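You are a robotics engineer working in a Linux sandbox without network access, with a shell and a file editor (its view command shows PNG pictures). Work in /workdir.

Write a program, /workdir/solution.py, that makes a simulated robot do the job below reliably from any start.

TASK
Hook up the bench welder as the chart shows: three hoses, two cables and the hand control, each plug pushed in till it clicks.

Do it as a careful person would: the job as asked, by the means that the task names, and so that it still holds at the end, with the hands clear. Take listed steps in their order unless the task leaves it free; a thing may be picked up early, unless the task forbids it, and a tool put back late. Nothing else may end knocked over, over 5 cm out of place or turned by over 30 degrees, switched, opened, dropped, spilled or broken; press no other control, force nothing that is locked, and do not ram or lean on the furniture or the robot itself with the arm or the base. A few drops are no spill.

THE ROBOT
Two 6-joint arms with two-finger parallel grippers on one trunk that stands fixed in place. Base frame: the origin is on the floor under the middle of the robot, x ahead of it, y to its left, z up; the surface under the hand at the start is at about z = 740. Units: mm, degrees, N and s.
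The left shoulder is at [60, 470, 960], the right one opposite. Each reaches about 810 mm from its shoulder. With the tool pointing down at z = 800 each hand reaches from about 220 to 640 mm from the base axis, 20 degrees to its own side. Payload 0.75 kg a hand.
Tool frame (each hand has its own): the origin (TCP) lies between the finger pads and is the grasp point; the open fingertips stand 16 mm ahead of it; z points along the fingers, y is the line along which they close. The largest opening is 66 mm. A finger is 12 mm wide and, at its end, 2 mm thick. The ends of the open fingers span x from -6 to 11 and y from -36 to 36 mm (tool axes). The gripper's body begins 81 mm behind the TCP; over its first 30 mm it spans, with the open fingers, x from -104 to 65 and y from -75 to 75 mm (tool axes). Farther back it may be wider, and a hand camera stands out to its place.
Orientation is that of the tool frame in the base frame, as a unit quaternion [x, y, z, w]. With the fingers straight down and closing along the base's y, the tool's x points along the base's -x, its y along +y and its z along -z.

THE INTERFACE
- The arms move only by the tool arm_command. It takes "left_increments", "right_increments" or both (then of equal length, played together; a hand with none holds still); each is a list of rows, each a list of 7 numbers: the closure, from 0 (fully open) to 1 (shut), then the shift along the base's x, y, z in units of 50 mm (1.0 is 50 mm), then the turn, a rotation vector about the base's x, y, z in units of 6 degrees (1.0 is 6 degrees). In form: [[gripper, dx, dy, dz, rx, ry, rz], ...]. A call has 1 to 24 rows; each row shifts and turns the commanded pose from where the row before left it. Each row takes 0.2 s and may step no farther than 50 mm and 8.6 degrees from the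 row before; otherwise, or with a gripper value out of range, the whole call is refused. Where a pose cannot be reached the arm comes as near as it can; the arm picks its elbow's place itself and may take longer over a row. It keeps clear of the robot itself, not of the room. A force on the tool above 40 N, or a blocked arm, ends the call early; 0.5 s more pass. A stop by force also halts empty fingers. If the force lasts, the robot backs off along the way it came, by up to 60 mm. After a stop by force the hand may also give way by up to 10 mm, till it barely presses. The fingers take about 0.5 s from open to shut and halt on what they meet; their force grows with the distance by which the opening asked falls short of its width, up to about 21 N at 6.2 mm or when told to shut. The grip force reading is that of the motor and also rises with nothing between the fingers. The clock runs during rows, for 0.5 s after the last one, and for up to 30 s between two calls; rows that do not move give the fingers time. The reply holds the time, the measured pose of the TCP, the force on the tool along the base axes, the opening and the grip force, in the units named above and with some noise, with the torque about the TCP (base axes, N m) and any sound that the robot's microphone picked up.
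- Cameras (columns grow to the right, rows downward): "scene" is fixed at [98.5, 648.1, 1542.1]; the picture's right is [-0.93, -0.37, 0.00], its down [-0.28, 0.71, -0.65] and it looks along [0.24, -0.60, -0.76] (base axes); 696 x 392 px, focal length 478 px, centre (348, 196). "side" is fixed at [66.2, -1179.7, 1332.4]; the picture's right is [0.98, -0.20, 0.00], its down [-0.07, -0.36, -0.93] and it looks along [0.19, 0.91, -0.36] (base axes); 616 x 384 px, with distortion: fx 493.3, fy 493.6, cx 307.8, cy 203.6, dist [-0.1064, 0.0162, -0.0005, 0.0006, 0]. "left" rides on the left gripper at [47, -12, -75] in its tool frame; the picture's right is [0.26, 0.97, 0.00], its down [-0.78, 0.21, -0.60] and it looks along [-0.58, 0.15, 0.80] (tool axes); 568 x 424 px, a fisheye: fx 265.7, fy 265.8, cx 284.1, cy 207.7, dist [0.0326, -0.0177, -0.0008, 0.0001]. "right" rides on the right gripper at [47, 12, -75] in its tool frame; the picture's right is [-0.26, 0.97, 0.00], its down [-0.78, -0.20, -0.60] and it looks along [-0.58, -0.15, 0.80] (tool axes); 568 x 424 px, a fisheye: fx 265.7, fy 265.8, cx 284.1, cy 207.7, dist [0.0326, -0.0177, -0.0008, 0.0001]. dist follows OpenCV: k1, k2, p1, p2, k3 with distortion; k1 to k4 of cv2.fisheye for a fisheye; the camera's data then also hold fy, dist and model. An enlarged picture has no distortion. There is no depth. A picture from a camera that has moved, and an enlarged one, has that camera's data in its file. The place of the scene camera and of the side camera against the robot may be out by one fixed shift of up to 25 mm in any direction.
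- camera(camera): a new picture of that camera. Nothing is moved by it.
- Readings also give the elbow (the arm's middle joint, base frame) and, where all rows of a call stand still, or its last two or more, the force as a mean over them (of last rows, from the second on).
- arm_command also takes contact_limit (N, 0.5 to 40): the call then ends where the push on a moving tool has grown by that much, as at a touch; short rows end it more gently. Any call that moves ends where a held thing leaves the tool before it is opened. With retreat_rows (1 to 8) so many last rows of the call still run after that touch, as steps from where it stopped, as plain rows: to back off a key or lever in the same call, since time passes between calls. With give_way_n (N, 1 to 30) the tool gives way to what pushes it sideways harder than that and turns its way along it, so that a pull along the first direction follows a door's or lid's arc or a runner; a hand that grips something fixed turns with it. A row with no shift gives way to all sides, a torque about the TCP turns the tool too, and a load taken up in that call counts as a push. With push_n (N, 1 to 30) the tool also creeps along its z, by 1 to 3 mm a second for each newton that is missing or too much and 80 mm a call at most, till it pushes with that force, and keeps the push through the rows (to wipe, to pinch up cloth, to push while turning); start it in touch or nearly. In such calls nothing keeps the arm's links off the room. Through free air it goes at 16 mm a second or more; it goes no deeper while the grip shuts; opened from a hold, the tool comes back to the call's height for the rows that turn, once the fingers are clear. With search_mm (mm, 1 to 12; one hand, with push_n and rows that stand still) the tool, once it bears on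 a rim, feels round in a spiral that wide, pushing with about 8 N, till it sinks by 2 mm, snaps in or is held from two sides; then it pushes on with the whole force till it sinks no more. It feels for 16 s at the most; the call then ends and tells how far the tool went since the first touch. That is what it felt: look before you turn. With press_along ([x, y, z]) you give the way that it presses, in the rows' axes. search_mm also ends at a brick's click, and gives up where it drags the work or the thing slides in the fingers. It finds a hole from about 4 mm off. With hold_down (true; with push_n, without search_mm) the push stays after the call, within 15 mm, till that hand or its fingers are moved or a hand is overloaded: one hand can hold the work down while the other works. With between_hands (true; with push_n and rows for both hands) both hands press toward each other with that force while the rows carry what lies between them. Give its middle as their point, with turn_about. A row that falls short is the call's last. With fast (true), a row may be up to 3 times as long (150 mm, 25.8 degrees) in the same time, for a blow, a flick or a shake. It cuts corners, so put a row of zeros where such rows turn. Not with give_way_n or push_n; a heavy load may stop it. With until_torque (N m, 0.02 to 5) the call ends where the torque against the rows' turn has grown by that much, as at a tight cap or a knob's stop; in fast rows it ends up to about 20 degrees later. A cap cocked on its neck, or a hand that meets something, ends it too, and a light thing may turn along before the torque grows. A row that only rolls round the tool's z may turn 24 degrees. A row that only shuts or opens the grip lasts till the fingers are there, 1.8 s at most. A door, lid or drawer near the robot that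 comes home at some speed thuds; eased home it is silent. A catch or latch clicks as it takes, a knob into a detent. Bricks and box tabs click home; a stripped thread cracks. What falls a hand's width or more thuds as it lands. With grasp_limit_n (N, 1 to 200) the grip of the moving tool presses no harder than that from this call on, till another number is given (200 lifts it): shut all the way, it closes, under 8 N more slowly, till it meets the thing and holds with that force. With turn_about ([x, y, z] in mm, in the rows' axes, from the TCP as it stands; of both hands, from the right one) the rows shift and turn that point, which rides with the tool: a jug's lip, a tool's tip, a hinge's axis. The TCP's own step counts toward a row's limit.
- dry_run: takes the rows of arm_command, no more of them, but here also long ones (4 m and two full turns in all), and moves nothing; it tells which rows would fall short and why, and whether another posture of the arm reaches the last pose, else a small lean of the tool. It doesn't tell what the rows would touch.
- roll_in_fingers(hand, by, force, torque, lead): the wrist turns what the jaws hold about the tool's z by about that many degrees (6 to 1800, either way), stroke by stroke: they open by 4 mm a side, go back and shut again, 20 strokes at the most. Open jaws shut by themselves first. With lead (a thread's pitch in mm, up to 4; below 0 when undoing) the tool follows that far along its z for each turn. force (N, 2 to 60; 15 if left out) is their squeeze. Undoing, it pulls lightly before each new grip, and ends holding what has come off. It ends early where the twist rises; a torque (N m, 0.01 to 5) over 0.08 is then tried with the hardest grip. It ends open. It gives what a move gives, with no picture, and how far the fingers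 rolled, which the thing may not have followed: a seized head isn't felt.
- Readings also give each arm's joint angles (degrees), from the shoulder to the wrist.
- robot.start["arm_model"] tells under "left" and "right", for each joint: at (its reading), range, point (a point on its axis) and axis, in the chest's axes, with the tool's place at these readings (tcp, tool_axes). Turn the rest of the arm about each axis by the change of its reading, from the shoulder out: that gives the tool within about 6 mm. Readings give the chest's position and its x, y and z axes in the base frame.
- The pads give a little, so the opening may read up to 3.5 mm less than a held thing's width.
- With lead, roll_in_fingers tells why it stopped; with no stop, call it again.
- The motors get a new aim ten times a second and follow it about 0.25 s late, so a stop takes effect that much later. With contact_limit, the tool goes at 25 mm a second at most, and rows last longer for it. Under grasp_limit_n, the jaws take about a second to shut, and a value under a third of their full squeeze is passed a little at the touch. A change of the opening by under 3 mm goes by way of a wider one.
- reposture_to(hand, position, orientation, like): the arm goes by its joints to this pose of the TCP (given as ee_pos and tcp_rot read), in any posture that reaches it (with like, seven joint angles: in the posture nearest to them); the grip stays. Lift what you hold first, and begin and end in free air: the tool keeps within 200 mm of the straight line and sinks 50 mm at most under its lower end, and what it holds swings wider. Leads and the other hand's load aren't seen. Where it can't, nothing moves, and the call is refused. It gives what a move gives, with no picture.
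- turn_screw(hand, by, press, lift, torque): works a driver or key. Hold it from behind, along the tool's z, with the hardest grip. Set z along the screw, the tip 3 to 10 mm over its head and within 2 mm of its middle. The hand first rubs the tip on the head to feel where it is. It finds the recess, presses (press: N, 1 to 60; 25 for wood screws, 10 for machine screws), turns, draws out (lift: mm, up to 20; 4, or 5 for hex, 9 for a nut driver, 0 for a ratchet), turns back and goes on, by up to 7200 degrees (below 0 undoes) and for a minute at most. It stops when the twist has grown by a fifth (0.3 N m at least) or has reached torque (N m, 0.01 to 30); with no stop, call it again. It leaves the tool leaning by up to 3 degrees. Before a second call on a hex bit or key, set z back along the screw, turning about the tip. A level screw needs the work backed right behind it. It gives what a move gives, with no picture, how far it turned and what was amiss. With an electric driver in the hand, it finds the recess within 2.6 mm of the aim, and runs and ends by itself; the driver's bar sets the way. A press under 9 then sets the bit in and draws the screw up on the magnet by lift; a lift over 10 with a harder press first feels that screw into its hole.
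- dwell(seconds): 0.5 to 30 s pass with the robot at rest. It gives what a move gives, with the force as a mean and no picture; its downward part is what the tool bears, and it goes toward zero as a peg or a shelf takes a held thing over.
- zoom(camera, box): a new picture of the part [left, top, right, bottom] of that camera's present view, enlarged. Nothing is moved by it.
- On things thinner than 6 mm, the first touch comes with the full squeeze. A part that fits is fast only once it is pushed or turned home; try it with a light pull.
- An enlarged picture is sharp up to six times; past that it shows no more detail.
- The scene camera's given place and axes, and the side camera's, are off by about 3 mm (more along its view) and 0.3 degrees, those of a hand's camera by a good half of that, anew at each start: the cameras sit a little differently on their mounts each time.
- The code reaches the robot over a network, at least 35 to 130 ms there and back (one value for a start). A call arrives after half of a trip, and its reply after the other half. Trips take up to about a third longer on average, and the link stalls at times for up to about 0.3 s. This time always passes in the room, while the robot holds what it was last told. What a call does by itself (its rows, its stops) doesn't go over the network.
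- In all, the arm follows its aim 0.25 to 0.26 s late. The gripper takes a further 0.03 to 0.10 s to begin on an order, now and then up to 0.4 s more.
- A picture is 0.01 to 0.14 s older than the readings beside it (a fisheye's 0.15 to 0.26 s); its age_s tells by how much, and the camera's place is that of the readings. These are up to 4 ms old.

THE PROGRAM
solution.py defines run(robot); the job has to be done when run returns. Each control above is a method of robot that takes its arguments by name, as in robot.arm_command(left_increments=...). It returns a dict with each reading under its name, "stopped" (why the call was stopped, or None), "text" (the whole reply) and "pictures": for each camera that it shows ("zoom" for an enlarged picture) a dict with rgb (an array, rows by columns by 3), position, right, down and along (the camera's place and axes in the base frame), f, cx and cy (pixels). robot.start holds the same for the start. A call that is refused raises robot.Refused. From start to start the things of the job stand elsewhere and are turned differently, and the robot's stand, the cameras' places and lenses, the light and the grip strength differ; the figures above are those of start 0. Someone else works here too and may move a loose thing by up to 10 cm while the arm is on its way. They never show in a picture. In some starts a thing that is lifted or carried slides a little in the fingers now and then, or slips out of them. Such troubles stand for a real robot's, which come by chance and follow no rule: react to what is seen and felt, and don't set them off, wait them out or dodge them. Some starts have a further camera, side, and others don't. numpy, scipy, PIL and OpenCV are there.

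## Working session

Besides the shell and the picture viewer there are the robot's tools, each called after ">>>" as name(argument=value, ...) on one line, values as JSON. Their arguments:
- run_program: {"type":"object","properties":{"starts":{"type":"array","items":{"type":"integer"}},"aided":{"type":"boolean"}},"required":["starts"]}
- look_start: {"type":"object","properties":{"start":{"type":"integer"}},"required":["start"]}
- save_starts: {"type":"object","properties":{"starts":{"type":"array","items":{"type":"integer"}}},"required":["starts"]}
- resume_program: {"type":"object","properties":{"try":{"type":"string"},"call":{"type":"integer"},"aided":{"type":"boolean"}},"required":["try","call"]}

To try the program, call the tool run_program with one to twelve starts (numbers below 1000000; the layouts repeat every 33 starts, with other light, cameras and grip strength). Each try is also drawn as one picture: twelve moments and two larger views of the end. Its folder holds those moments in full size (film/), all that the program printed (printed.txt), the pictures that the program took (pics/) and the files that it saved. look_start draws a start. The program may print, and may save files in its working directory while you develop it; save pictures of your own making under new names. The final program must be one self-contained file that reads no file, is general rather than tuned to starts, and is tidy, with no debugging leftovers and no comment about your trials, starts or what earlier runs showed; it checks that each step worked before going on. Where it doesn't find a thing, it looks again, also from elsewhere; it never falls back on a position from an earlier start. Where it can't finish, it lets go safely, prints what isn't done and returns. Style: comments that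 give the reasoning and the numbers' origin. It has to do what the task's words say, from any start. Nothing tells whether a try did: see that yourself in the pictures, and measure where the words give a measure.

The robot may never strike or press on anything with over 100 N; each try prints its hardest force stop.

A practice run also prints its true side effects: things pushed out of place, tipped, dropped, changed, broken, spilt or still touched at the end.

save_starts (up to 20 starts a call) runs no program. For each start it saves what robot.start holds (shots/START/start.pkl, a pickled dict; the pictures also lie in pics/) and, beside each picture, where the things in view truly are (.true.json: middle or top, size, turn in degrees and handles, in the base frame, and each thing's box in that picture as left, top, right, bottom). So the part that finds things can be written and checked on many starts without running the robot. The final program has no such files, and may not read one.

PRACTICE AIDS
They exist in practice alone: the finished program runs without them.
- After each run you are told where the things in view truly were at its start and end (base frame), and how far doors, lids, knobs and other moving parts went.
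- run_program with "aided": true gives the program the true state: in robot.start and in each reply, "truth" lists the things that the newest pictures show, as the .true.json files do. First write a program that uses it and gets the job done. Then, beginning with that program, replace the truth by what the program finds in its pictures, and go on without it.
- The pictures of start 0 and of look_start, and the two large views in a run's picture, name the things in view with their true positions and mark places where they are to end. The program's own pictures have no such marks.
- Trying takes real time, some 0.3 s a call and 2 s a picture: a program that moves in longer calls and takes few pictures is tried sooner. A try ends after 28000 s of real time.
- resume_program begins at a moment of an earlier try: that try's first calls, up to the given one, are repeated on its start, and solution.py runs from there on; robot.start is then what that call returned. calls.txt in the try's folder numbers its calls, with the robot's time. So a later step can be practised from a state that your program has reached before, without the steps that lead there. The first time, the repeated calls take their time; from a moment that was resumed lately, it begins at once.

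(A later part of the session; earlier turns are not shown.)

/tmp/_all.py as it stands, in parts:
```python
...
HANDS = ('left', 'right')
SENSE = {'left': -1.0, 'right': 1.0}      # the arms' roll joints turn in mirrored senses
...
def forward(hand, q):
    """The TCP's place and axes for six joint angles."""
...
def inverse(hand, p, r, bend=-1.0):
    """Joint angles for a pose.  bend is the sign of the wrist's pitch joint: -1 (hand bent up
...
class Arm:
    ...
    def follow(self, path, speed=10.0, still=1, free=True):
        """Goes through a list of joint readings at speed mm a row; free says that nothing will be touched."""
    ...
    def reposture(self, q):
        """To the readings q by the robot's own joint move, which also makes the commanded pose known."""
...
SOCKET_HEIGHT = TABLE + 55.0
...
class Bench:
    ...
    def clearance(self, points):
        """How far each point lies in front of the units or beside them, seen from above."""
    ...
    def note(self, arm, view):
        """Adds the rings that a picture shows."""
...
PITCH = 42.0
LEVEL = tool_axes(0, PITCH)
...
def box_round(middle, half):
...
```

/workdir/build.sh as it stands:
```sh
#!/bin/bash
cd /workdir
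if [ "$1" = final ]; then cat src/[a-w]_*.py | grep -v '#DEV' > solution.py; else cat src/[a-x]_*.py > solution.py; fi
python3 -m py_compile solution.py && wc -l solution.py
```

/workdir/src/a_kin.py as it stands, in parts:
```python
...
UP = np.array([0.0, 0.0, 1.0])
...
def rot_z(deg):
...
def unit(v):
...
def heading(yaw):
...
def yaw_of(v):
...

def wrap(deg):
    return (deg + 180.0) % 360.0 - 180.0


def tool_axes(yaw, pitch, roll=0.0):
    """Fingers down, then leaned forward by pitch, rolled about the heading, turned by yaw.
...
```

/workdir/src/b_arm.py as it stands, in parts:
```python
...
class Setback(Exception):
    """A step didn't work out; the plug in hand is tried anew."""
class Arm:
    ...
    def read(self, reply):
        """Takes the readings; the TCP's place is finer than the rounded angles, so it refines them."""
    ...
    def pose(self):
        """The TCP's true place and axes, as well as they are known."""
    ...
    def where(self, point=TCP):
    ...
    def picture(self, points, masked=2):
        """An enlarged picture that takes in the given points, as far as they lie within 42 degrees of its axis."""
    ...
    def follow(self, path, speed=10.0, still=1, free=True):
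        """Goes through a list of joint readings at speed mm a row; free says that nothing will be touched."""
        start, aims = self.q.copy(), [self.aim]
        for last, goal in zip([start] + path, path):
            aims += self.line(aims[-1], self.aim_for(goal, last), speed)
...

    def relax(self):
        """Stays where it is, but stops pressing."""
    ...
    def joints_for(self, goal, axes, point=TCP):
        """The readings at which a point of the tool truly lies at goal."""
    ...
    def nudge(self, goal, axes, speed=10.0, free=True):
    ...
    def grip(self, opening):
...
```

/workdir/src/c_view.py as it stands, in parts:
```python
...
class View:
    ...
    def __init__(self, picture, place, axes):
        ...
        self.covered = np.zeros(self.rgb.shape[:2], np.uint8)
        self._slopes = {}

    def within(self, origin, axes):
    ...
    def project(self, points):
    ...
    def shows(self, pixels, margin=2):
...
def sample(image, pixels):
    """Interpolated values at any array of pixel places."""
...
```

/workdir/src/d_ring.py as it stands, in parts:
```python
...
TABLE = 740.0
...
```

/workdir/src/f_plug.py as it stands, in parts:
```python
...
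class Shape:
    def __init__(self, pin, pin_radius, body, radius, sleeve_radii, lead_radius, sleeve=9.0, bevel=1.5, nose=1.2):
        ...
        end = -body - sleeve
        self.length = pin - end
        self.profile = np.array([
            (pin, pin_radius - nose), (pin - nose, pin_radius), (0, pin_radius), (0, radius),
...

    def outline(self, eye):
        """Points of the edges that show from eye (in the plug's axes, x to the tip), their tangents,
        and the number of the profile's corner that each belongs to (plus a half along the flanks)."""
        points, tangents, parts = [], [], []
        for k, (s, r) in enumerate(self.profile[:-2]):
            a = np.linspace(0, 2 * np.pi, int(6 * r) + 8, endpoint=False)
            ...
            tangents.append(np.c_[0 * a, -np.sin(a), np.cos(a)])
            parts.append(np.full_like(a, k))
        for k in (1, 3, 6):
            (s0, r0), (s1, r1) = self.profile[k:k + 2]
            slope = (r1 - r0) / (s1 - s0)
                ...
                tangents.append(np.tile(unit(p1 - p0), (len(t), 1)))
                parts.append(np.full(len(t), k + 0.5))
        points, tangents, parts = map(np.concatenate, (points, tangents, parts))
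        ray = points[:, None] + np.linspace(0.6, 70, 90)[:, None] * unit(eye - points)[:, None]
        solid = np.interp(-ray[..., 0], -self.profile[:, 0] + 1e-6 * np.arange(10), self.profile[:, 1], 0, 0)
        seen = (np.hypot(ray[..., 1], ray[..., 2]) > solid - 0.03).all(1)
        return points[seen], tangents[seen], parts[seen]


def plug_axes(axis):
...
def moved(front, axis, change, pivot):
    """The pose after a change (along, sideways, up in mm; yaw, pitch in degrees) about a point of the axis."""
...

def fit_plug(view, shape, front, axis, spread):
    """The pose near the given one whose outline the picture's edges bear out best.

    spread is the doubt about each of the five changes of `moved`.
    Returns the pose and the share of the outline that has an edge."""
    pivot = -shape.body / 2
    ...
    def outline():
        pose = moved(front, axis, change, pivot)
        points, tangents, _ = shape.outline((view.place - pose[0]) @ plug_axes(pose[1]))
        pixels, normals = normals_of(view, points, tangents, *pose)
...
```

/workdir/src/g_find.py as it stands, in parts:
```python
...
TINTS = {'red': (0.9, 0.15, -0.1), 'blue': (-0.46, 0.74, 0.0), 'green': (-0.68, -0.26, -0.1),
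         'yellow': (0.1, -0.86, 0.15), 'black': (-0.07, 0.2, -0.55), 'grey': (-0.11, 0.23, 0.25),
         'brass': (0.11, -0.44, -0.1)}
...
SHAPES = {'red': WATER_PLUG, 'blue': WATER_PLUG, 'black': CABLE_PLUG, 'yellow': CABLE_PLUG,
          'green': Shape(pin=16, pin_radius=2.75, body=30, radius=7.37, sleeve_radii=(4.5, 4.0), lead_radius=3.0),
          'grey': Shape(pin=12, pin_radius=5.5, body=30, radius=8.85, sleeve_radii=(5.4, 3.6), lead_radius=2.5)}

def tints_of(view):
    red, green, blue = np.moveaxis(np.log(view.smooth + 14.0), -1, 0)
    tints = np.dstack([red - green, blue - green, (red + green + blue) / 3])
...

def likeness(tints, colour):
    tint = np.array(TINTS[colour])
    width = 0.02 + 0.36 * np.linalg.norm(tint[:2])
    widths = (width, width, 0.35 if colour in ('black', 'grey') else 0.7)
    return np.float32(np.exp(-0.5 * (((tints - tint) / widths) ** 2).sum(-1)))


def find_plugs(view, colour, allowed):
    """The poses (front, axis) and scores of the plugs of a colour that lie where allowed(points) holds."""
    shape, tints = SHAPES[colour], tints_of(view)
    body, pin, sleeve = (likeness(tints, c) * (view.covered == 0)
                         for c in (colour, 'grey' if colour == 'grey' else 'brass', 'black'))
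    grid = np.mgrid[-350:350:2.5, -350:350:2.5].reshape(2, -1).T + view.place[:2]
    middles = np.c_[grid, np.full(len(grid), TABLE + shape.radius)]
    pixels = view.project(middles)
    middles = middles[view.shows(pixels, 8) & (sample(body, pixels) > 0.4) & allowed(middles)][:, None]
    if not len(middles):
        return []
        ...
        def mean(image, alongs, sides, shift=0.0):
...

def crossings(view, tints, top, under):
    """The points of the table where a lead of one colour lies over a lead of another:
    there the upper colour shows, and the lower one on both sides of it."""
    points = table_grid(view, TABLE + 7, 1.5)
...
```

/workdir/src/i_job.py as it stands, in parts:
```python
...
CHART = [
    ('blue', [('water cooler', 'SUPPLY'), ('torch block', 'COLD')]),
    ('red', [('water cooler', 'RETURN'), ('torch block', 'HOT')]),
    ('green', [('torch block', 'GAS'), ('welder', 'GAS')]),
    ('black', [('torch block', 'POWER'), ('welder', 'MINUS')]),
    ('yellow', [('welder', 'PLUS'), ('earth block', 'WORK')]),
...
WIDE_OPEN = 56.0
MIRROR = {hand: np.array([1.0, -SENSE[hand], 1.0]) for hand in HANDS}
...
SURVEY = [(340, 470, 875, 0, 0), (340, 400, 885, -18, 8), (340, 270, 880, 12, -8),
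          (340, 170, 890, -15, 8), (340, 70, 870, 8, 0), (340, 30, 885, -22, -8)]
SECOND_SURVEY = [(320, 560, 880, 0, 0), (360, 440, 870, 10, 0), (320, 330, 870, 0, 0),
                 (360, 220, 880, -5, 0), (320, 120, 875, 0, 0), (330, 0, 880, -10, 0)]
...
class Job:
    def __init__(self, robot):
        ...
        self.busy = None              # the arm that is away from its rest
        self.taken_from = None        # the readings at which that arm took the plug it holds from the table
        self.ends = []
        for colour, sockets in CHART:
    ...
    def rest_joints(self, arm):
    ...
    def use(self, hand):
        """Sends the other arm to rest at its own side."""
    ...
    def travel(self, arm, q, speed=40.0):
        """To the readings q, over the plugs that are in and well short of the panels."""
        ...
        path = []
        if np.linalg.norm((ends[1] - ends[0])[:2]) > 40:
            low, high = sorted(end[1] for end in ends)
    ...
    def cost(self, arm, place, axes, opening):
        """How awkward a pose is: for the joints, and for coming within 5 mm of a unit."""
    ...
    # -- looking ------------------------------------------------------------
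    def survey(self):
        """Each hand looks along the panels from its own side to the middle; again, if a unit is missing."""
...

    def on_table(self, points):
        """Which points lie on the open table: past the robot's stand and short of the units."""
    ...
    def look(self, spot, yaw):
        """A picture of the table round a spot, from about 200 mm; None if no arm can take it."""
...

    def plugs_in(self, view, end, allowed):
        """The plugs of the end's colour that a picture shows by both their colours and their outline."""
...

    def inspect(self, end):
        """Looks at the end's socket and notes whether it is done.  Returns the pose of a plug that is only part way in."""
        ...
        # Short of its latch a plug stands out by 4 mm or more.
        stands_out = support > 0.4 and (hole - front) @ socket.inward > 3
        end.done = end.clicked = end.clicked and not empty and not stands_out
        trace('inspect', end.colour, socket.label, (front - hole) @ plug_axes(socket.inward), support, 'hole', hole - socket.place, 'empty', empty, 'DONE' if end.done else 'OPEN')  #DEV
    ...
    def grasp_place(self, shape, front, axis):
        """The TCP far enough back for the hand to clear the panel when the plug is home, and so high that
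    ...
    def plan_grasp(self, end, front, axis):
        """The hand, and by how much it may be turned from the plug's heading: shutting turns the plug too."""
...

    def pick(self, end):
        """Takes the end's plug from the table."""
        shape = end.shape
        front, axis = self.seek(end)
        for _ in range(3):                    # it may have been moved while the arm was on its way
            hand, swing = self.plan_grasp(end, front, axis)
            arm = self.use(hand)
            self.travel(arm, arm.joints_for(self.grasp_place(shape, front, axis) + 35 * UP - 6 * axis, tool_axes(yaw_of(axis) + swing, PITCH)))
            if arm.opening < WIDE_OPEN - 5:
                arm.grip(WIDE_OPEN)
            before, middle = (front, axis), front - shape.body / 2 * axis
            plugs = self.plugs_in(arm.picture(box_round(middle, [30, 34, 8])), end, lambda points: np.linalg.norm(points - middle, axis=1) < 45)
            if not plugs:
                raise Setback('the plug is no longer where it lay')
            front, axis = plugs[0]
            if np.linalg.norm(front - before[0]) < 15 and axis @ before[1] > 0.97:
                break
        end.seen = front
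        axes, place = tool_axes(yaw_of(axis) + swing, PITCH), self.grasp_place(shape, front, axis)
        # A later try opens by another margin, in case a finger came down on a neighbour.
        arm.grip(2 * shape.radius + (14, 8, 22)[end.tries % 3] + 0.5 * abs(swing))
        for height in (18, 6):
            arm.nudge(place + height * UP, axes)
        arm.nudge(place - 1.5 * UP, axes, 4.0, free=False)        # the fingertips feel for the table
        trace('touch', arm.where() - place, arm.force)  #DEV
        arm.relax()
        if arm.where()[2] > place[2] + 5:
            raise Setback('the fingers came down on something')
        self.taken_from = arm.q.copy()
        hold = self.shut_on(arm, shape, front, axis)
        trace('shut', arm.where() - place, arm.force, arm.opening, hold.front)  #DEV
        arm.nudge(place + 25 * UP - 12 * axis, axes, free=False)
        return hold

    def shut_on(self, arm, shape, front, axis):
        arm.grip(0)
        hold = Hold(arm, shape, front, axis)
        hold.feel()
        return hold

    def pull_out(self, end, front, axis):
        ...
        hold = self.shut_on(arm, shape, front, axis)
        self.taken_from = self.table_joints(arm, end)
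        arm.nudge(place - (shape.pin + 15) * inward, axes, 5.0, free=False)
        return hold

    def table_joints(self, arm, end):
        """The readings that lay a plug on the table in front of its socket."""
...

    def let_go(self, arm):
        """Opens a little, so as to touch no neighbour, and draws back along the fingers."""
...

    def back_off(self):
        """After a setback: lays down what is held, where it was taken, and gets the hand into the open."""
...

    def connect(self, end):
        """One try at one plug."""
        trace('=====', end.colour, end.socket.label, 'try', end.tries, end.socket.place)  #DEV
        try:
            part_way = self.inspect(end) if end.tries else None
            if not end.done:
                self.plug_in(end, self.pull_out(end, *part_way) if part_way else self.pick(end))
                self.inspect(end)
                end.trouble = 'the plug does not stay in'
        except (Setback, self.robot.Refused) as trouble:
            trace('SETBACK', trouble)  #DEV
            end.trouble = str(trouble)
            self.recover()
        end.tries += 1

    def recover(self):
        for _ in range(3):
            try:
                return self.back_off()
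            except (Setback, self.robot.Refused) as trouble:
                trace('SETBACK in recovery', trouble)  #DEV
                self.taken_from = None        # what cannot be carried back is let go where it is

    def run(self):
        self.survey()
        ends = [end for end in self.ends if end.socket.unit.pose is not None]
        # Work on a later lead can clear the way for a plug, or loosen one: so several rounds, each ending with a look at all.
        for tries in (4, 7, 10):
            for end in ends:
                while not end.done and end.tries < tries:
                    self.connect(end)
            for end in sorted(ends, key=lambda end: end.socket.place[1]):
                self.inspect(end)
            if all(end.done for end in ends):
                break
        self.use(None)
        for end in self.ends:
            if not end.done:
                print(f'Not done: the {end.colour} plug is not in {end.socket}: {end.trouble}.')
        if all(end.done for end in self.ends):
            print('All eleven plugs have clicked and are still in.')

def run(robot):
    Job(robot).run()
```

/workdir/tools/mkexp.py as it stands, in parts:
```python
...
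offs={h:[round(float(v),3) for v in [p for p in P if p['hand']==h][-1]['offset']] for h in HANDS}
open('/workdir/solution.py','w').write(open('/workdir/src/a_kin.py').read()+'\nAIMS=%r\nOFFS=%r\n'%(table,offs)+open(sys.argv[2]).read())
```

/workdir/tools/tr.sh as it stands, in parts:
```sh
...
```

View /workdir/v/a.png

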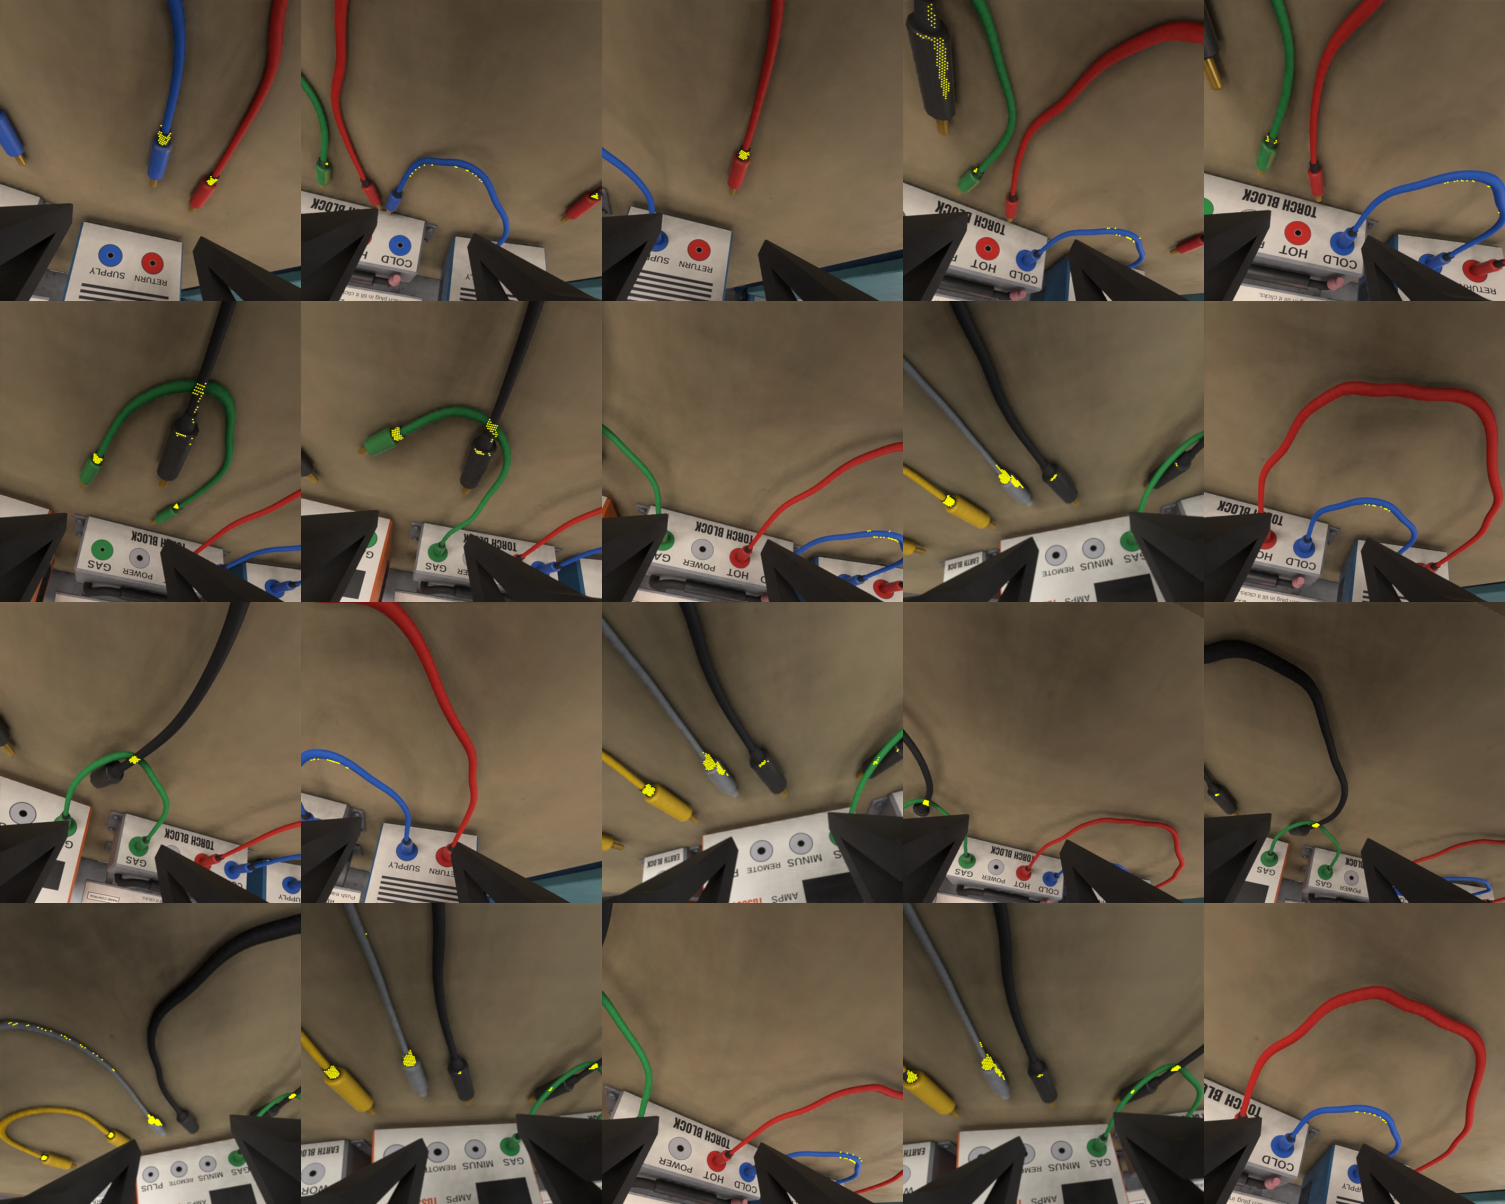

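```bash
cd /workdir && cp -r src /tmp/src_027 && python3 - <<'E'
import re
def sub(path, old, new, n=1):
    s=open(path).read(); assert s.count(old)>=1,(path,old); open(path,'w').write(s.replace(old,new) if n==0 else s.replace(old,new,n))

# kinematics / arm
sub('src/a_kin.py','''def wrap(deg):
    return (deg + 180.0) % 360.0 - 180.0


''','')
sub('src/b_arm.py','''        start, aims = self.q.copy(), [self.aim]
        for last, goal''','''        if not np.isfinite(path).all():
            raise Setback('the place is out of reach')
        start, aims = self.q.copy(), [self.aim]
        for last, goal''')

# plug
sub('src/f_plug.py','''        """Points of the edges that show from eye (in the plug's axes, x to the tip), their tangents,
        and the number of the profile's corner that each belongs to (plus a half along the flanks)."""
        points, tangents, parts = [], [], []
        for k, (s, r) in enumerate(self.profile[:-2]):''','''        """Points of the edges that show from eye (in the plug's axes, x to the tip), and their tangents."""
        points, tangents = [], []
        for s, r in self.profile[:-2]:''')
sub('src/f_plug.py','''            parts.append(np.full_like(a, k))
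        for k in (1, 3, 6):
''','''        for k in (1, 3, 6):                   # the flanks of the pin, the body and the sleeve
''')
sub('src/f_plug.py','''                parts.append(np.full(len(t), k + 0.5))
        points, tangents, parts = map(np.concatenate, (points, tangents, parts))
''','''        points, tangents = np.concatenate(points), np.concatenate(tangents)
''')
sub('src/f_plug.py','return points[seen], tangents[seen], parts[seen]','return points[seen], tangents[seen]')
sub('src/f_plug.py','points, tangents, _ = shape.outline','points, tangents = shape.outline')
sub('src/f_plug.py','''[1, -1]



def fit_plug''','''[1, -1]


def fit_plug''')
sub('src/f_plug.py','''        self.length = pin - end
''','''        self.tail = -end                      # from the body's front to where the lead begins
''')
open('src/f_plug.py','a').write('''

def fit_lying(view, shape, front, axis, enough):
    """fit_plug for a plug on the table.  Seen from behind, its flanks fit at many places along it, and it may
    rest on another lead: so the fit begins anew, shifted or tipped, till its support is enough."""
    best = front, axis, 0.0
    for along, tilt in ((0, 0), (-6, 0), (6, 0), (-3, -9), (-3, 9)):
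        start = moved(front, axis, [along, 0, abs(tilt) / 3, 0, tilt], -shape.body / 2)
        best = max(best, fit_plug(view, shape, *start, [3, 2, 2.5, 3.5, 2.5]), key=lambda fit: fit[2])
        if best[2] > enough:
            break
    return best
''')
s=open('src/g_find.py').read()
s=s[:s.index('\n\ndef crossings')]
s=s.replace('''def tints_of(view):
    red''','''def tints_of(view):
    red''')
s=s.replace('''def likeness(tints, colour):
    tint = np.array(TINTS[colour])
    width = 0.02 + 0.36 * np.linalg.norm(tint[:2])
    widths = (width, width, 0.35 if colour in ('black', 'grey') else 0.7)
    return np.float32(np.exp(-0.5 * (((tints - tint) / widths) ** 2).sum(-1)))
''','''def likeness(view, colour):
    """How like a colour each pixel is, from 0 to 1."""
    if view.tints is None:
        view.tints = tints_of(view)
    tint = np.array(TINTS[colour])
    width = 0.02 + 0.36 * np.linalg.norm(tint[:2])
    widths = (width, width, 0.35 if colour in ('black', 'grey') else 0.7)
    return np.float32(np.exp(-0.5 * (((view.tints - tint) / widths) ** 2).sum(-1))) * (view.covered == 0)


def patches_of(view, colour, height, step):
    """The points of a level grid at which a picture shows a colour."""
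    grid = np.mgrid[-350:350:step, -350:350:step].reshape(2, -1).T + view.place[:2]
    points = np.c_[grid, np.full(len(grid), height)]
    pixels = view.project(points)
    return points[view.shows(pixels, 8) & (sample(likeness(view, colour), pixels) > 0.4)]
''')
s=s.replace('''    shape, tints = SHAPES[colour], tints_of(view)
    body, pin, sleeve = (likeness(tints, c) * (view.covered == 0)
                         for c in (colour, 'grey' if colour == 'grey' else 'brass', 'black'))
    grid = np.mgrid[-350:350:2.5, -350:350:2.5].reshape(2, -1).T + view.place[:2]
    middles = np.c_[grid, np.full(len(grid), TABLE + shape.radius)]
    pixels = view.project(middles)
    middles = middles[view.shows(pixels, 8) & (sample(body, pixels) > 0.4) & allowed(middles)][:, None]
''','''    shape = SHAPES[colour]
    body, pin, sleeve = (likeness(view, c) for c in (colour, 'grey' if colour == 'grey' else 'brass', 'black'))
    middles = patches_of(view, colour, TABLE + shape.radius, 2.5)
    middles = middles[allowed(middles)][:, None]
''')
s+='''

def crossings(view, top, under):
    """The points of the table where a lead of one colour lies over a lead of another:
    there the upper colour shows, and the lower one on both sides of it."""
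    points = patches_of(view, top, TABLE + 7, 1.5)
    if not len(points):
        return points
    # The leads are 7 mm thick at most, so 8 to 14 mm to either side lies beyond the upper one.
    steps = np.array([[reach * heading(yaw) for reach in (8, 11, 14)] for yaw in range(0, 180, 10)])
    lower = likeness(view, under)
    sides = [sample(lower, view.project(points[:, None, None] + side * steps)).mean(-1) for side in (1, -1)]
    return points[np.minimum(*sides).max(1) > 0.45]


def clutter(views, own, points):
    """How likely it is that a lead of another colour than own lies at each point; a little where no picture tells."""
    found = np.full(points.shape[:-1], -1.0)
    for view in views:
        others, pixels = np.max([likeness(view, c) for c in SHAPES if c != own], 0), view.project(points)
        found = np.maximum(found, np.where(view.shows(pixels), sample(others, pixels) > 0.4, -1))
    return np.where(found < 0, 0.015, found)
'''
open('src/g_find.py','w').write(s)
sub('src/c_view.py','''        self._slopes = {}
''','''        self.tints = None
        self._slopes = {}
''')

J='src/i_job.py'
sub(J,'''        self.taken_from = None        # the readings at which that arm took the plug it holds from the table
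''','''        self.carried = None           # the end that it holds, where that lay, and the pictures of the table there
''')
sub(J,'''        if np.linalg.norm((ends[1] - ends[0])[:2]) > 40:''','''        if np.linalg.norm((ends[1] - ends[0])[:2]) > 40:          # false too where q is out of reach (nan)''')
s=open(J).read()
a=s.index('    def plugs_in('); b=s.index('    def inspect(')
s=s[:a]+'''    def plugs_in(self, view, colour):
        """The plugs of a colour that a picture shows on the table by both their colours and their outline."""
        plugs = []
        for front, axis, score in find_plugs(view, colour, self.on_table)[:4]:
            needed = max(0.4, 1.5 - score)
            front, axis, support = fit_lying(view, SHAPES[colour], front, axis, needed if score > 0.9 else 0)
            dev_plug(view, SHAPES[colour], front, axis, support)  #DEV
            trace('   plug', colour, front, yaw_of(axis), np.degrees(axis[2]), 'score', score, 'support', support)  #DEV
            if support > needed:
                plugs.append((front, axis))
        return plugs

    def seek(self, end):
        """Looks for the loose plugs of the end's lead.  Returns their poses, the end's own first, and the pictures."""
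        socket = end.socket
        loose = [end] + [e for e in [end.other] if e and not e.done and e.socket.unit.pose is not None]
        yaw = yaw_of(socket.inward)
        spots = [e.socket.place - 100 * e.socket.inward if e.seen is None else e.seen - 30 * socket.inward for e in loose]
        spots += [socket.place + rot_z(yaw) @ [-back, aside, 0] for aside in (0, 120, -120, 240, -240) for back in (200, 100)]
        plugs, views = [], []
        for spot in spots:
            view = self.look(spot, yaw + (0, 15, -15)[end.tries % 3])
            if view:
                views.append(view)
                plugs += [plug for plug in self.plugs_in(view, end.colour)
                          if all(np.linalg.norm(plug[0] - known[0]) > 20 for known in plugs)]
            if len(plugs) >= len(loose) or (plugs and len(views) > 4):
                break
        plugs = plugs[:len(loose)]
        if plugs and len(loose) == 2:
            # Each plug goes to the socket on its own side, so that the lead doesn't cross itself.
            away = end.other.socket.place - socket.place
            plugs.sort(key=lambda plug: plug[0] @ away)
            if len(plugs) == 2 or (plugs[0][0] - socket.place) @ away > away @ away / 2:
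                end.other.seen = plugs[-1][0]
                plugs = plugs if len(plugs) == 2 else []
        if not plugs:
            raise Setback('the plug was not found')
        end.seen = plugs[0][0]
        return plugs, views

    def lying_over(self, end, plugs, views):
        """The end, pose and place of crossing of another loose lead that lies over this one just behind its plug."""
        for view in views:
            for colour in (c for c in SHAPES if c != end.colour):
                loose = [e for e in self.ends if e.colour == colour and not e.done and e.socket.unit.pose is not None]
                points = crossings(view, colour, end.colour) if loose else np.zeros((0, 3))
                for front, axis in plugs:     # a plug's own black sleeve, or a gleam on it, looks like a crossing
                    along, aside, _ = ((front - points) @ plug_axes(axis)).T
                    points = points[(np.abs(aside) > end.shape.radius + 5) | (along < 0) | (along > end.shape.tail + 9)]
                for front, axis in self.plugs_in(view, colour) if self.on_table(points).sum() > 4 else ():
                    along, aside, _ = ((front - points) @ plug_axes(axis)).T
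                    neck = points[(along < 170) & (np.abs(aside) < 0.35 * along)]
                    if len(neck) > 4:
                        return min(loose, key=lambda e: abs(e.socket.place[1] - front[1])), front, axis, neck.mean(0)
        return None

'''+s[b:]
a=s.index('    def pick('); b=s.index('    def shut_on(')
s=s[:a]+'''    def pick(self, end):
        """Finds the end's plug and takes it.  A lead that lies over this one would be lifted along
        and left dangling, so its plug is first laid aside, on the side where it belongs."""
        plugs, views = self.seek(end)
        over = self.lying_over(end, plugs, views) if end.tries < 2 else None
        if over:
            other, front, axis, crossing = over
            way = np.sign(other.socket.place[1] - np.mean([e.socket.place[1] for e in self.ends if e.colour == end.colour
                                                           and e.socket.unit.pose is not None]))
            trace('OVER', other.colour, other.socket.label, front, crossing, way)  #DEV
            beside = self.look(crossing + [0, 80 * way, 0], yaw_of(other.socket.inward))
            self.take(other, front, axis, views + [beside] * bool(beside))
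            self.lay_down(lambda fronts: way * (fronts[:, 1] - crossing[1]) > 30)
        return self.take(end, *plugs[0], views)

    def take(self, end, front, axis, views):
        """Takes a plug from the table, after a close look from just above it."""
        shape = end.shape
        hand, swing = self.plan_grasp(end, front, axis)
        arm = self.use(hand)
        self.travel(arm, arm.joints_for(self.grasp_place(shape, front, axis) + 35 * UP - 6 * axis,
                                        tool_axes(yaw_of(axis) + swing, PITCH)))
        if arm.opening < WIDE_OPEN - 5:
            arm.grip(WIDE_OPEN)
        view = arm.picture(box_round(front - shape.body / 2 * axis, [30, 34, 8]))
        front, axis, support = fit_lying(view, shape, front, axis, 0.66)
        dev_plug(view, shape, front, axis, support)  #DEV
        trace('   close', end.colour, front, yaw_of(axis), np.degrees(axis[2]), 'support', support)  #DEV
        # It may have been moved while the arm was on its way.  Later tries ask less: it may be partly hidden.
        if support < max(0.33, 0.5 - 0.05 * end.tries):
            raise Setback('the plug is no longer where it lay')
        end.seen = front
        tilt = np.clip(0.7 * np.degrees(axis[2]), -8, 3)          # where it rests on another lead
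        axes, place = tool_axes(yaw_of(axis) + swing, PITCH + tilt), self.grasp_place(shape, front, axis)
        # A later try opens by another margin, in case a finger came down on a neighbour.
        arm.grip(2 * shape.radius + (14, 8, 22)[end.tries % 3] + 0.5 * abs(swing))
        for height in (18, 6):
            arm.nudge(place + height * UP, axes)
        arm.nudge(place - 1.5 * UP, axes, 4.0, free=False)        # the fingertips feel for the table
        trace('touch', arm.where() - place, arm.force)  #DEV
        arm.relax()
        if arm.where()[2] > place[2] + 5:
            raise Setback('the fingers came down on something')
        hold = self.shut_on(arm, shape, front, axis)
        self.carried = end, front, views
        trace('shut', arm.where() - place, arm.force, arm.opening, hold.front)  #DEV
        arm.nudge(place + 25 * UP - 12 * axis, axes, free=False)
        return hold

    def lay_down(self, allowed=lambda fronts: True):
        """Lays the held plug down, pointing at the panels, where it and the start of its lead find bare table."""
        arm, (end, home, views) = self.busy, self.carried
        inward, shape = end.socket.inward, end.shape
        level, axes = plug_axes(inward), tool_axes(yaw_of(inward), PITCH)
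        shifts = np.mgrid[-90:61:15, -150:151:10, 0:1].reshape(3, -1).T
        fronts = home * [1, 1, 0] + (TABLE + shape.radius) * UP + shifts @ level.T
        patch = np.mgrid[-130:26:4, -24:25:3, 0:1].reshape(3, -1).T @ level.T
        # A lead across the patch covers 4 % of it, and so counts as much as 200 mm of way.
        costs = (5000 * clutter(views, end.colour, fronts[:, None] + patch).mean(1)
                 + np.linalg.norm(shifts, axis=1) + 0.5 * np.abs(fronts[:, 1] - end.socket.place[1]))
        costs[~(allowed(fronts) & (self.bench.clearance(fronts) > 55) & (fronts[:, 0] > 340))] += 1000
        front = min((fronts[k] for k in np.argsort(costs)[:60]),
                    key=lambda front: self.cost(arm, self.grasp_place(shape, front, inward), axes, WIDE_OPEN) > 40)
        place = self.grasp_place(shape, front, inward)
        trace('lay down', home, front, np.sort(costs)[:3])  #DEV
        self.travel(arm, arm.joints_for(place + 22 * UP, axes), 25.0)
        arm.nudge(place + 2 * UP, axes, 6.0, free=False)
        end.seen = front
        self.let_go(arm)

'''+s[b:]
s=s.replace('''        self.taken_from = self.table_joints(arm, end)
''','''        self.carried = end, end.socket.place - 75 * inward, []
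''')
a=s.index('    def table_joints('); b=s.index('    def let_go(')
s=s[:a]+s[b:]
s=s.replace('''        self.taken_from = None
        p, r = arm.pose()''','''        self.carried = None
        p, r = arm.pose()''')
a=s.index('    def back_off('); b=s.index('def run(robot)')
s=s[:a]+'''    def connect(self, end):
        """One try at one plug."""
        trace('=====', end.colour, end.socket.label, 'try', end.tries, end.socket.place)  #DEV
        part_way = self.inspect(end) if end.tries else None
        if not end.done:
            self.plug_in(end, self.pull_out(end, *part_way) if part_way else self.pick(end))
            self.inspect(end)

    # -- the whole job ------------------------------------------------------
    def back_off(self):
        """After a setback: lays down what is still held and gets the hand into the open."""
        arm = self.busy
        if self.carried and arm.opening > 3:
            arm.relax()
            p, r = arm.pose()
            arm.nudge(p - 30 * (r @ LEVEL.T)[:, 0], r, 6.0, free=False)       # the pin comes out of its hole
            self.lay_down()
        elif arm:
            self.let_go(arm)

    def attempt(self, step, *arguments):
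        """Runs a step.  If it fails, makes the hand safe and returns the reason."""
        troubles = Setback, self.robot.Refused, np.linalg.LinAlgError
        try:
            step(*arguments)
            return None
        except troubles as trouble:
            trace('SETBACK', trouble)  #DEV
            reason = str(trouble)
        for tried in range(4):
            try:
                self.back_off()
                break
            except troubles as trouble:  #DEV
                trace('SETBACK in recovery', trouble)  #DEV
                if tried:  #DEV
                    self.carried = None  #DEV
            except troubles:
                if tried:                     # what cannot be carried back is let go where it is
                    self.carried = None
        return reason

    def run(self):
        for _ in range(2):
            if not self.attempt(self.survey):
                break
        ends = [end for end in self.ends if end.socket.unit.pose is not None]
        # Work on one plug can clear the way for another, or loosen it.  So the two ends of a lead take turns,
        # and there are several rounds, each ending with a look at all the plugs.
        for tries in (4, 7, 10):
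            for colour, _ in CHART:
                lead = [end for end in ends if end.colour == colour]
                while any(not end.done and end.tries < tries for end in lead):
                    end = min((end for end in lead if not end.done), key=lambda end: end.tries)
                    end.trouble = self.attempt(self.connect, end) or 'the plug does not stay in'
                    end.tries += 1
            for end in sorted(ends, key=lambda end: end.socket.place[1]):
                self.attempt(self.inspect, end)
            if all(end.done for end in ends):
                break
        self.attempt(self.use, None)
        for end in self.ends:
            if not end.done:
                print(f'Not done: the {end.colour} plug is not in {end.socket}: {end.trouble}.')
        if all(end.done for end in self.ends):
            print('All eleven plugs have clicked and are still in.')


'''+s[b:]
s=s.replace("(hole - front) @ socket.inward > 3\n","(hole - front) @ socket.inward > 3.5\n")
open(J,'w').write(s)
E
grep -n "tints_of\|likeness" src/*.py | grep -v g_find; grep -n "\.length" src/*.py; ./build.sh; python3 -c "import solution"; cat src/d_ring.py | head -60
```

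```text
1492 solution.py


# ---------------------------------------------------------------------------
# A socket is a black hole in a coloured ring on a white, upright panel.
# Each point of the ring's rim gives a plane through the camera that touches the
# ring; these planes are linear in the ring's middle.
# ---------------------------------------------------------------------------
RING = 17.0               # outer radius
TABLE = 740.0
SOCKET_HEIGHT = TABLE + 55.0


def circle(count):
    a = np.linspace(0, 2 * np.pi, count, endpoint=False)
    return np.c_[np.cos(a), np.sin(a)]


def ellipse_points(ellipse, count):
    """Points of an OpenCV ellipse and its outward normals."""
    middle, size, angle = ellipse
    axes = rot_z(angle)[:2, :2].T
    return middle + circle(count) * size / 2 @ axes, unit(circle(count) / size @ axes)


def off_ellipse(ellipse, pixels):
    middle, size, angle = ellipse
    return (np.linalg.norm((pixels - middle) @ rot_z(angle)[:2, :2] / size * 2, axis=1) - 1) * np.mean(size) / 2


def rim_steps(view, pixels, normals, level):
    """How clearly each pixel lies on a step from the ring's colour (2.5 px in) to a white above level (2.5 px out)."""
    inner, outer = (sample(view.smooth, pixels + k * normals) for k in (-2.5, 2.5))
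    white = outer.min(-1) > np.maximum(0.7 * outer.max(-1), level)
    return np.clip(1 - inner.min(-1) / (outer.min(-1) + 1), 0, 0.4) * white * view.shows(pixels)


def seek_rim(view, pixels, normals, level, reach):
    """The rim's pixels near those given (the steepest rise towards white), and which of them are clear."""
    steps = np.arange(-reach - 1, reach + 1.1, 0.25)
    whiteness = sample(view.smooth, pixels[:, None] + steps[:, None] * normals[:, None]).min(-1)
    rise = whiteness[:, 4:] - whiteness[:, :-4]
    steps = steps[2:-2]
    weight = np.maximum(rise - 0.6 * rise.max(1, keepdims=True), 0)
    weight *= np.abs(steps - steps[rise.argmax(1), None]) < 2
    found = pixels + (weight @ steps / (weight.sum(1) + 1e-9))[:, None] * normals
    inside = (rise.argmax(1) > 0) & (rise.argmax(1) < len(steps) - 1)
    return found, inside & (rim_steps(view, found, normals, level) > 0.15)


def touching_planes(view, pixels, normals):
    """The planes' normals in the camera's axes, pointing away from the ring."""
    return unit(np.c_[normals, -(normals * view.rays(pixels)[:, :2]).sum(1)])


def plane_gaps(planes, middle, facing):
    """By how many mm a ring juts through each plane (all in the camera's axes)."""
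    return planes @ middle + RING * np.sqrt(1 - (planes @ facing) ** 2)


class Ring:
```

```bash
cd /workdir && python3 - <<'E'
J='src/i_job.py'; s=open(J).read()
a=s.index('    def survey('); b=s.index('    def on_table(')
s=s[:a]+'''    def unfold(self, arm):
        """From the start, high over the table, to rest with the fingers leaning forward."""
        arm.follow([inverse(arm.hand, MIRROR[arm.hand] * [300, 400, 1050], tool_axes(0, 0), 1)], 40.0)
        arm.reposture(self.rest_joints(arm))

    def sight_panels(self, hand, place, yaw, roll):
        arm, side = self.use(hand), -SENSE[hand]
        self.travel(arm, arm.joints_for(MIRROR[hand] * place, tool_axes(side * yaw, 54, side * roll)))
        ahead = (arm.where() + 170 * heading(side * yaw)) * [1, 1, 0] + SOCKET_HEIGHT * UP
        self.bench.note(arm, arm.picture(box_round(ahead, [65, 105, 35])))

    def survey(self):
        """Each hand looks along the panels from its own side to the middle; again, if a unit is missing."""
        for arm in reversed(self.arms.values()):
            self.attempt(self.unfold, arm)
        for views in (SURVEY, SECOND_SURVEY):
            for hand in HANDS:
                for *place, yaw, roll in views:
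                    self.attempt(self.sight_panels, hand, place, yaw, roll)
            trace('bench', [(u.pose) for u in self.bench.units.values()], [(a.offset, a.mount_error) for a in self.arms.values()])  #DEV
            if all(u.pose is not None for u in self.bench.units.values()):
                break

'''+s[b:]
s=s.replace('''        for _ in range(2):
            if not self.attempt(self.survey):
                break
''','''        self.survey()
''')
open(J,'w').write(s)
E
./build.sh && python3 -c "import solution"
```

```text
1497 solution.py
```

>>> run_program(starts=[13,16,19,24])

```text
start 13: the program ran to its end; ended at 688 s after 432 calls; force stops 0; side effects: none; picture: runs/028_start13/film.png
truly, at the start (base frame, mm): blue hose middle [389.0, 258.0, 744.0]; blue plug middle [442.0, 346.0, 748.0], turned -70.0 degrees; blue plug middle [486.0, 224.0, 748.0], turned -70.0 degrees; red hose middle [379.0, 250.0, 744.0]; red plug middle [454.0, 406.0, 748.0], turned -72.0 degrees; red plug middle [530.0, 165.0, 748.0], turned -72.0 degrees; green hose middle [425.0, 79.0, 744.0]; green plug middle [516.0, 107.0, 747.0], turned -109.0 degrees; green plug middle [479.0, 0.0, 747.0], turned -109.0 degrees; black cable middle [333.0, -59.0, 745.0]; black plug middle [431.0, 74.0, 751.0], turned -81.0 degrees; black plug middle [468.0, -154.0, 751.0], turned -81.0 degrees; yellow cable middle [393.0, -351.0, 745.0]; yellow plug middle [468.0, -274.0, 751.0], turned -85.0 degrees; yellow plug middle [481.0, -412.0, 751.0], turned -85.0 degrees; grey lead middle [337.0, -238.0, 745.0]
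truly, at the end (base frame, mm): blue hose middle [478.0, 276.0, 791.0]; blue plug middle [560.0, 348.0, 795.0], turned -78.0 degrees; blue plug middle [557.0, 215.0, 795.0], turned -90.0 degrees; red hose middle [435.0, 272.0, 771.0]; red plug middle [546.0, 409.0, 795.0], turned -77.0 degrees; red plug middle [557.0, 155.0, 795.0], turned -90.0 degrees; green hose middle [477.0, -19.0, 791.0]; green plug middle [558.0, 35.0, 795.0], turned -90.0 degrees; green plug middle [551.0, -83.0, 795.0], turned -97.0 degrees; black cable middle [430.0, -15.0, 778.0]; black plug middle [554.0, 95.0, 795.0], turned -90.0 degrees; black plug middle [539.0, -140.0, 794.0], turned -96.0 degrees; yellow cable middle [458.0, -322.0, 788.0]; yellow plug middle [525.0, -255.0, 795.0], turned -97.0 degrees; yellow plug middle [553.0, -390.0, 795.0], turned -90.0 degrees; grey lead middle [417.0, -229.0, 767.0]
All eleven plugs have clicked and are still in.

start 16: the program ran to its end; ended at 639 s after 409 calls; force stops 0; side effects: none; picture: runs/028_start16/film.png
truly, at the start (base frame, mm): blue hose middle [291.0, 257.0, 744.0]; blue plug middle [352.0, 340.0, 748.0], turned -75.0 degrees; blue plug middle [385.0, 214.0, 748.0], turned -75.0 degrees; red hose middle [267.0, 290.0, 744.0]; red plug middle [382.0, 418.0, 748.0], turned -89.0 degrees; red plug middle [387.0, 166.0, 748.0], turned -89.0 degrees; green hose middle [373.0, 65.0, 754.0]; green plug middle [459.0, 105.0, 747.0], turned -102.0 degrees; green plug middle [435.0, -6.0, 747.0], turned -102.0 degrees; black cable middle [265.0, -26.0, 744.0]; black plug middle [374.0, 98.0, 751.0], turned -86.0 degrees; black plug middle [391.0, -133.0, 751.0], turned -86.0 degrees; yellow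 cable middle [323.0, -303.0, 745.0]; yellow plug middle [429.0, -287.0, 751.0], turned -122.0 degrees; yellow plug middle [357.0, -404.0, 751.0], turned -122.0 degrees; grey lead middle [292.0, -203.0, 745.0]
truly, at the end (base frame, mm): blue hose middle [417.0, 271.0, 791.0]; blue plug middle [487.0, 347.0, 795.0], turned -78.0 degrees; blue plug middle [508.0, 215.0, 795.0], turned -90.0 degrees; red hose middle [376.0, 269.0, 770.0]; red plug middle [475.0, 408.0, 795.0], turned -78.0 degrees; red plug middle [507.0, 155.0, 795.0], turned -90.0 degrees; green hose middle [441.0, -23.0, 800.0]; green plug middle [507.0, 35.0, 795.0], turned -90.0 degrees; green plug middle [527.0, -82.0, 795.0], turned -98.0 degrees; black cable middle [391.0, -16.0, 777.0]; black plug middle [503.0, 95.0, 795.0], turned -90.0 degrees; black plug middle [513.0, -138.0, 795.0], turned -99.0 degrees; yellow cable middle [417.0, -317.0, 787.0]; yellow plug middle [493.0, -253.0, 795.0], turned -99.0 degrees; yellow plug middle [502.0, -390.0, 795.0], turned -91.0 degrees; grey lead middle [384.0, -215.0, 768.0]
All eleven plugs have clicked and are still in.

start 19: the program ran to its end; ended at 668 s after 436 calls; force stops 0; side effects: none; picture: runs/028_start19/film.png
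truly, at the start (base frame, mm): blue hose middle [390.0, 130.0, 744.0]; blue plug middle [473.0, 193.0, 748.0], turned -90.0 degrees; blue plug middle [467.0, 65.0, 748.0], turned -90.0 degrees; red hose middle [332.0, 221.0, 745.0]; red plug middle [409.0, 370.0, 748.0], turned -74.0 degrees; red plug middle [483.0, 141.0, 748.0], turned -72.0 degrees; green hose middle [326.0, -73.0, 744.0]; green plug middle [405.0, -18.0, 747.0], turned -91.0 degrees; green plug middle [402.0, -131.0, 747.0], turned -91.0 degrees; black cable middle [272.0, -90.0, 744.0]; black plug middle [357.0, 50.0, 751.0], turned -76.0 degrees; black plug middle [414.0, -173.0, 751.0], turned -76.0 degrees; yellow cable middle [353.0, -357.0, 745.0]; yellow plug middle [441.0, -295.0, 751.0], turned -95.0 degrees; yellow plug middle [429.0, -433.0, 751.0], turned -95.0 degrees; grey lead middle [296.0, -264.0, 745.0]
truly, at the end (base frame, mm): blue hose middle [434.0, 237.0, 791.0]; blue plug middle [517.0, 303.0, 795.0], turned -92.0 degrees; blue plug middle [508.0, 165.0, 795.0], turned -90.0 degrees; red hose middle [401.0, 238.0, 772.0]; red plug middle [520.0, 365.0, 795.0], turned -92.0 degrees; red plug middle [507.0, 105.0, 795.0], turned -90.0 degrees; green hose middle [419.0, -69.0, 791.0]; green plug middle [508.0, -15.0, 795.0], turned -90.0 degrees; green plug middle [483.0, -133.0, 795.0], turned -90.0 degrees; black cable middle [376.0, -69.0, 780.0]; black plug middle [503.0, 45.0, 795.0], turned -90.0 degrees; black plug middle [479.0, -192.0, 795.0], turned -90.0 degrees; yellow cable middle [409.0, -377.0, 790.0]; yellow plug middle [479.0, -308.0, 795.0], turned -90.0 degrees; yellow plug middle [503.0, -440.0, 795.0], turned -89.0 degrees; grey lead middle [361.0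, -277.0, 768.0]
All eleven plugs have clicked and are still in.

start 24: the program ran to its end; ended at 1363 s after 845 calls; force stops 19, the hardest at 45 N; side effects: none; picture: runs/028_start24/film.png
truly, at the start (base frame, mm): blue hose middle [247.0, 230.0, 749.0]; blue plug middle [307.0, 304.0, 748.0], turned -79.0 degrees; blue plug middle [338.0, 213.0, 749.0], turned -58.0 degrees; red hose middle [263.0, 297.0, 744.0]; red plug middle [347.0, 450.0, 748.0], turned -73.0 degrees; red plug middle [408.0, 205.0, 748.0], turned -75.0 degrees; green hose middle [280.0, 88.0, 744.0]; green plug middle [368.0, 128.0, 747.0], turned -101.0 degrees; green plug middle [344.0, 18.0, 747.0], turned -102.0 degrees; black cable middle [288.0, -50.0, 746.0]; black plug middle [400.0, 78.0, 751.0], turned -81.0 degrees; black plug middle [410.0, -148.0, 751.0], turned -80.0 degrees; yellow cable middle [252.0, -315.0, 745.0]; yellow plug middle [310.0, -238.0, 751.0], turned -92.0 degrees; yellow plug middle [306.0, -376.0, 751.0], turned -91.0 degrees; grey lead middle [290.0, -214.0, 745.0]
truly, at the end (base frame, mm): blue hose middle [388.0, 275.0, 791.0]; blue plug middle [479.0, 342.0, 795.0], turned -76.0 degrees; blue plug middle [457.0, 215.0, 795.0], turned -89.0 degrees; red hose middle [343.0, 271.0, 770.0]; red plug middle [464.0, 402.0, 795.0], turned -76.0 degrees; red plug middle [457.0, 155.0, 795.0], turned -90.0 degrees; green hose middle [382.0, -19.0, 784.0]; green plug middle [457.0, 35.0, 795.0], turned -90.0 degrees; green plug middle [459.0, -77.0, 795.0], turned -90.0 degrees; black cable middle [337.0, -20.0, 779.0]; black plug middle [453.0, 95.0, 795.0], turned -90.0 degrees; black plug middle [454.0, -135.0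, 795.0], turned -90.0 degrees; yellow cable middle [356.0, -315.0, 771.0]; yellow plug middle [345.0, -197.0, 751.0], turned -45.0 degrees; yellow plug middle [453.0, -389.0, 795.0], turned -91.0 degrees; grey lead middle [339.0, -227.0, 759.0]
Not done: the yellow plug is not in the welder's PLUS socket: the fingers came down on something.
```

```bash
cd /workdir; for s in 13 16 19 24; do echo == $s; tools/tr.sh 028_start$s 'OVER|lay down|SETBACK|try [1-9]' 130 | head -50; done
```

```text
== 13
c153 p33 OVER black POWER [450.9 79.9 748.7] [388.7 68.9 747.] 1.0
c164 p35 lay down [449.8 79.2 749.6] [449.1 159.2 750.8] [110.2 111.5 115.5]
c239 p48 OVER grey REMOTE [471.7 -199.9 748.2] [429.1 -199.0 747.] -1.0
c250 p50 lay down [471.0 -199.5 748.9] [420.7 -244.2 748.8] [130.9 140.4 158.8]
== 16
c217 p45 OVER grey REMOTE [418.2 -173.1 748.7] [383.5 -172.2 747.] -1.0
c228 p47 lay down [417.1 -173.1 749.6] [440.7 -217.2 748.8] [92.0 98.4 99.4]
== 19
c34 p13 OVER red HOT [485.7 146.1 746.1] [342.7 129.1 747.] -1.0
c45 p15 lay down [486.6 146.7 745.7] [442.2 16.5 747.8] [243.5 301.9 361.5]
c275 p54 OVER grey REMOTE [417.9 -229.3 748.9] [396.1 -225.9 747.] -1.0
c286 p56 lay down [417.4 -229.5 748.7] [342.6 -260.0 748.8] [231.0 255.2 265.1]
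== 24
c163 p35 OVER black POWER [416.1 82.0 747.2] [267.0 37.5 747.] 1.0
c174 p37 lay down [412.9 81.3 749.3] [397.9 91.4 750.8] [27.1 55.7 74.3]
c255 p51 SETBACK the plug was not found
c270 p56 OVER grey REMOTE [419.7 -207.5 748.9] [315.1 -171.9 747.] -1.0
c281 p58 lay down [420.2 -208.1 748.0] [405.4 -288.2 748.8] [128.4 132.4 143.2]
c315 p62 ===== black POWER try 1 [466.2 94.5 795.]
c343 p74 SETBACK the plug was not found
c345 p74 ===== black POWER try 2 [466.2 94.5 795.]
c361 p78 SETBACK the plug lies badly in the fingers
c363 p78 lay down [440.5 -27.9 748.8] [410.5 42.0 750.8] [102.3 106.6 109.4]
c368 p78 ===== black POWER try 3 [466.2 94.5 795.]
c383 p81 SETBACK the arm was stopped
c385 p81 SETBACK in recovery the arm was stopped
c387 p81 SETBACK in recovery the arm was stopped
c455 p93 SETBACK the arm was stopped
c457 p93 SETBACK in recovery the arm was stopped
c459 p93 SETBACK in recovery the arm was stopped
c461 p93 SETBACK in recovery the arm was stopped
c463 p93 SETBACK in recovery the arm was stopped
c463 p93 ===== grey REMOTE try 1 [466.3 -194.1 795.]
c464 p93 SETBACK the arm was stopped
c466 p93 SETBACK in recovery the arm was stopped
c468 p93 SETBACK in recovery the arm was stopped
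c470 p93 SETBACK in recovery the arm was stopped
c472 p93 SETBACK in recovery the arm was stopped
c472 p93 ===== grey REMOTE try 2 [466.3 -194.1 795.]
c473 p93 SETBACK the arm was stopped
c475 p93 SETBACK in recovery the arm was stopped
c477 p93 SETBACK in recovery the arm was stopped
c479 p93 SETBACK in recovery the arm was stopped
c481 p93 SETBACK in recovery the arm was stopped
c481 p93 ===== grey REMOTE try 3 [466.3 -194.1 795.]
c482 p93 SETBACK the arm was stopped
c484 p93 SETBACK in recovery the arm was stopped
c511 p104 ===== black POWER try 4 [466.2 94.5 795.]
c543 p110 ===== yellow PLUS try 1 [466.5 -252.1 795.]
c570 p122 SETBACK the plug was not found
c572 p122 SETBACK in recovery the arm was stopped
c574 p122 ===== yellow PLUS try 2 [466.5 -252.1 795.]
c594 p128 SETBACK the plug lies badly in the fingers
c596 p128 lay down [447.3 -260.2 749.6] [402.5 -310.3 750.8] [96.3 107.2 109.1]
c601 p128 ===== yellow PLUS try 3 [466.5 -252.1 795.]
c613 p131 SETBACK the fingers came down on something
c615 p131 ===== yellow PLUS try 4 [466.5 -252.1 795.]
c627 p134 SETBACK the fingers came down on something
c629 p134 ===== yellow PLUS try 5 [466.5 -252.1 795.]
c642 p137 SETBACK the fingers came down on something
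c644 p137 ===== yellow PLUS try 6 [466.5 -252.1 795.]
c657 p140 SETBACK the fingers came down on something
c659 p140 ===== grey REMOTE try 4 [466.3 -194.1 795.]
```

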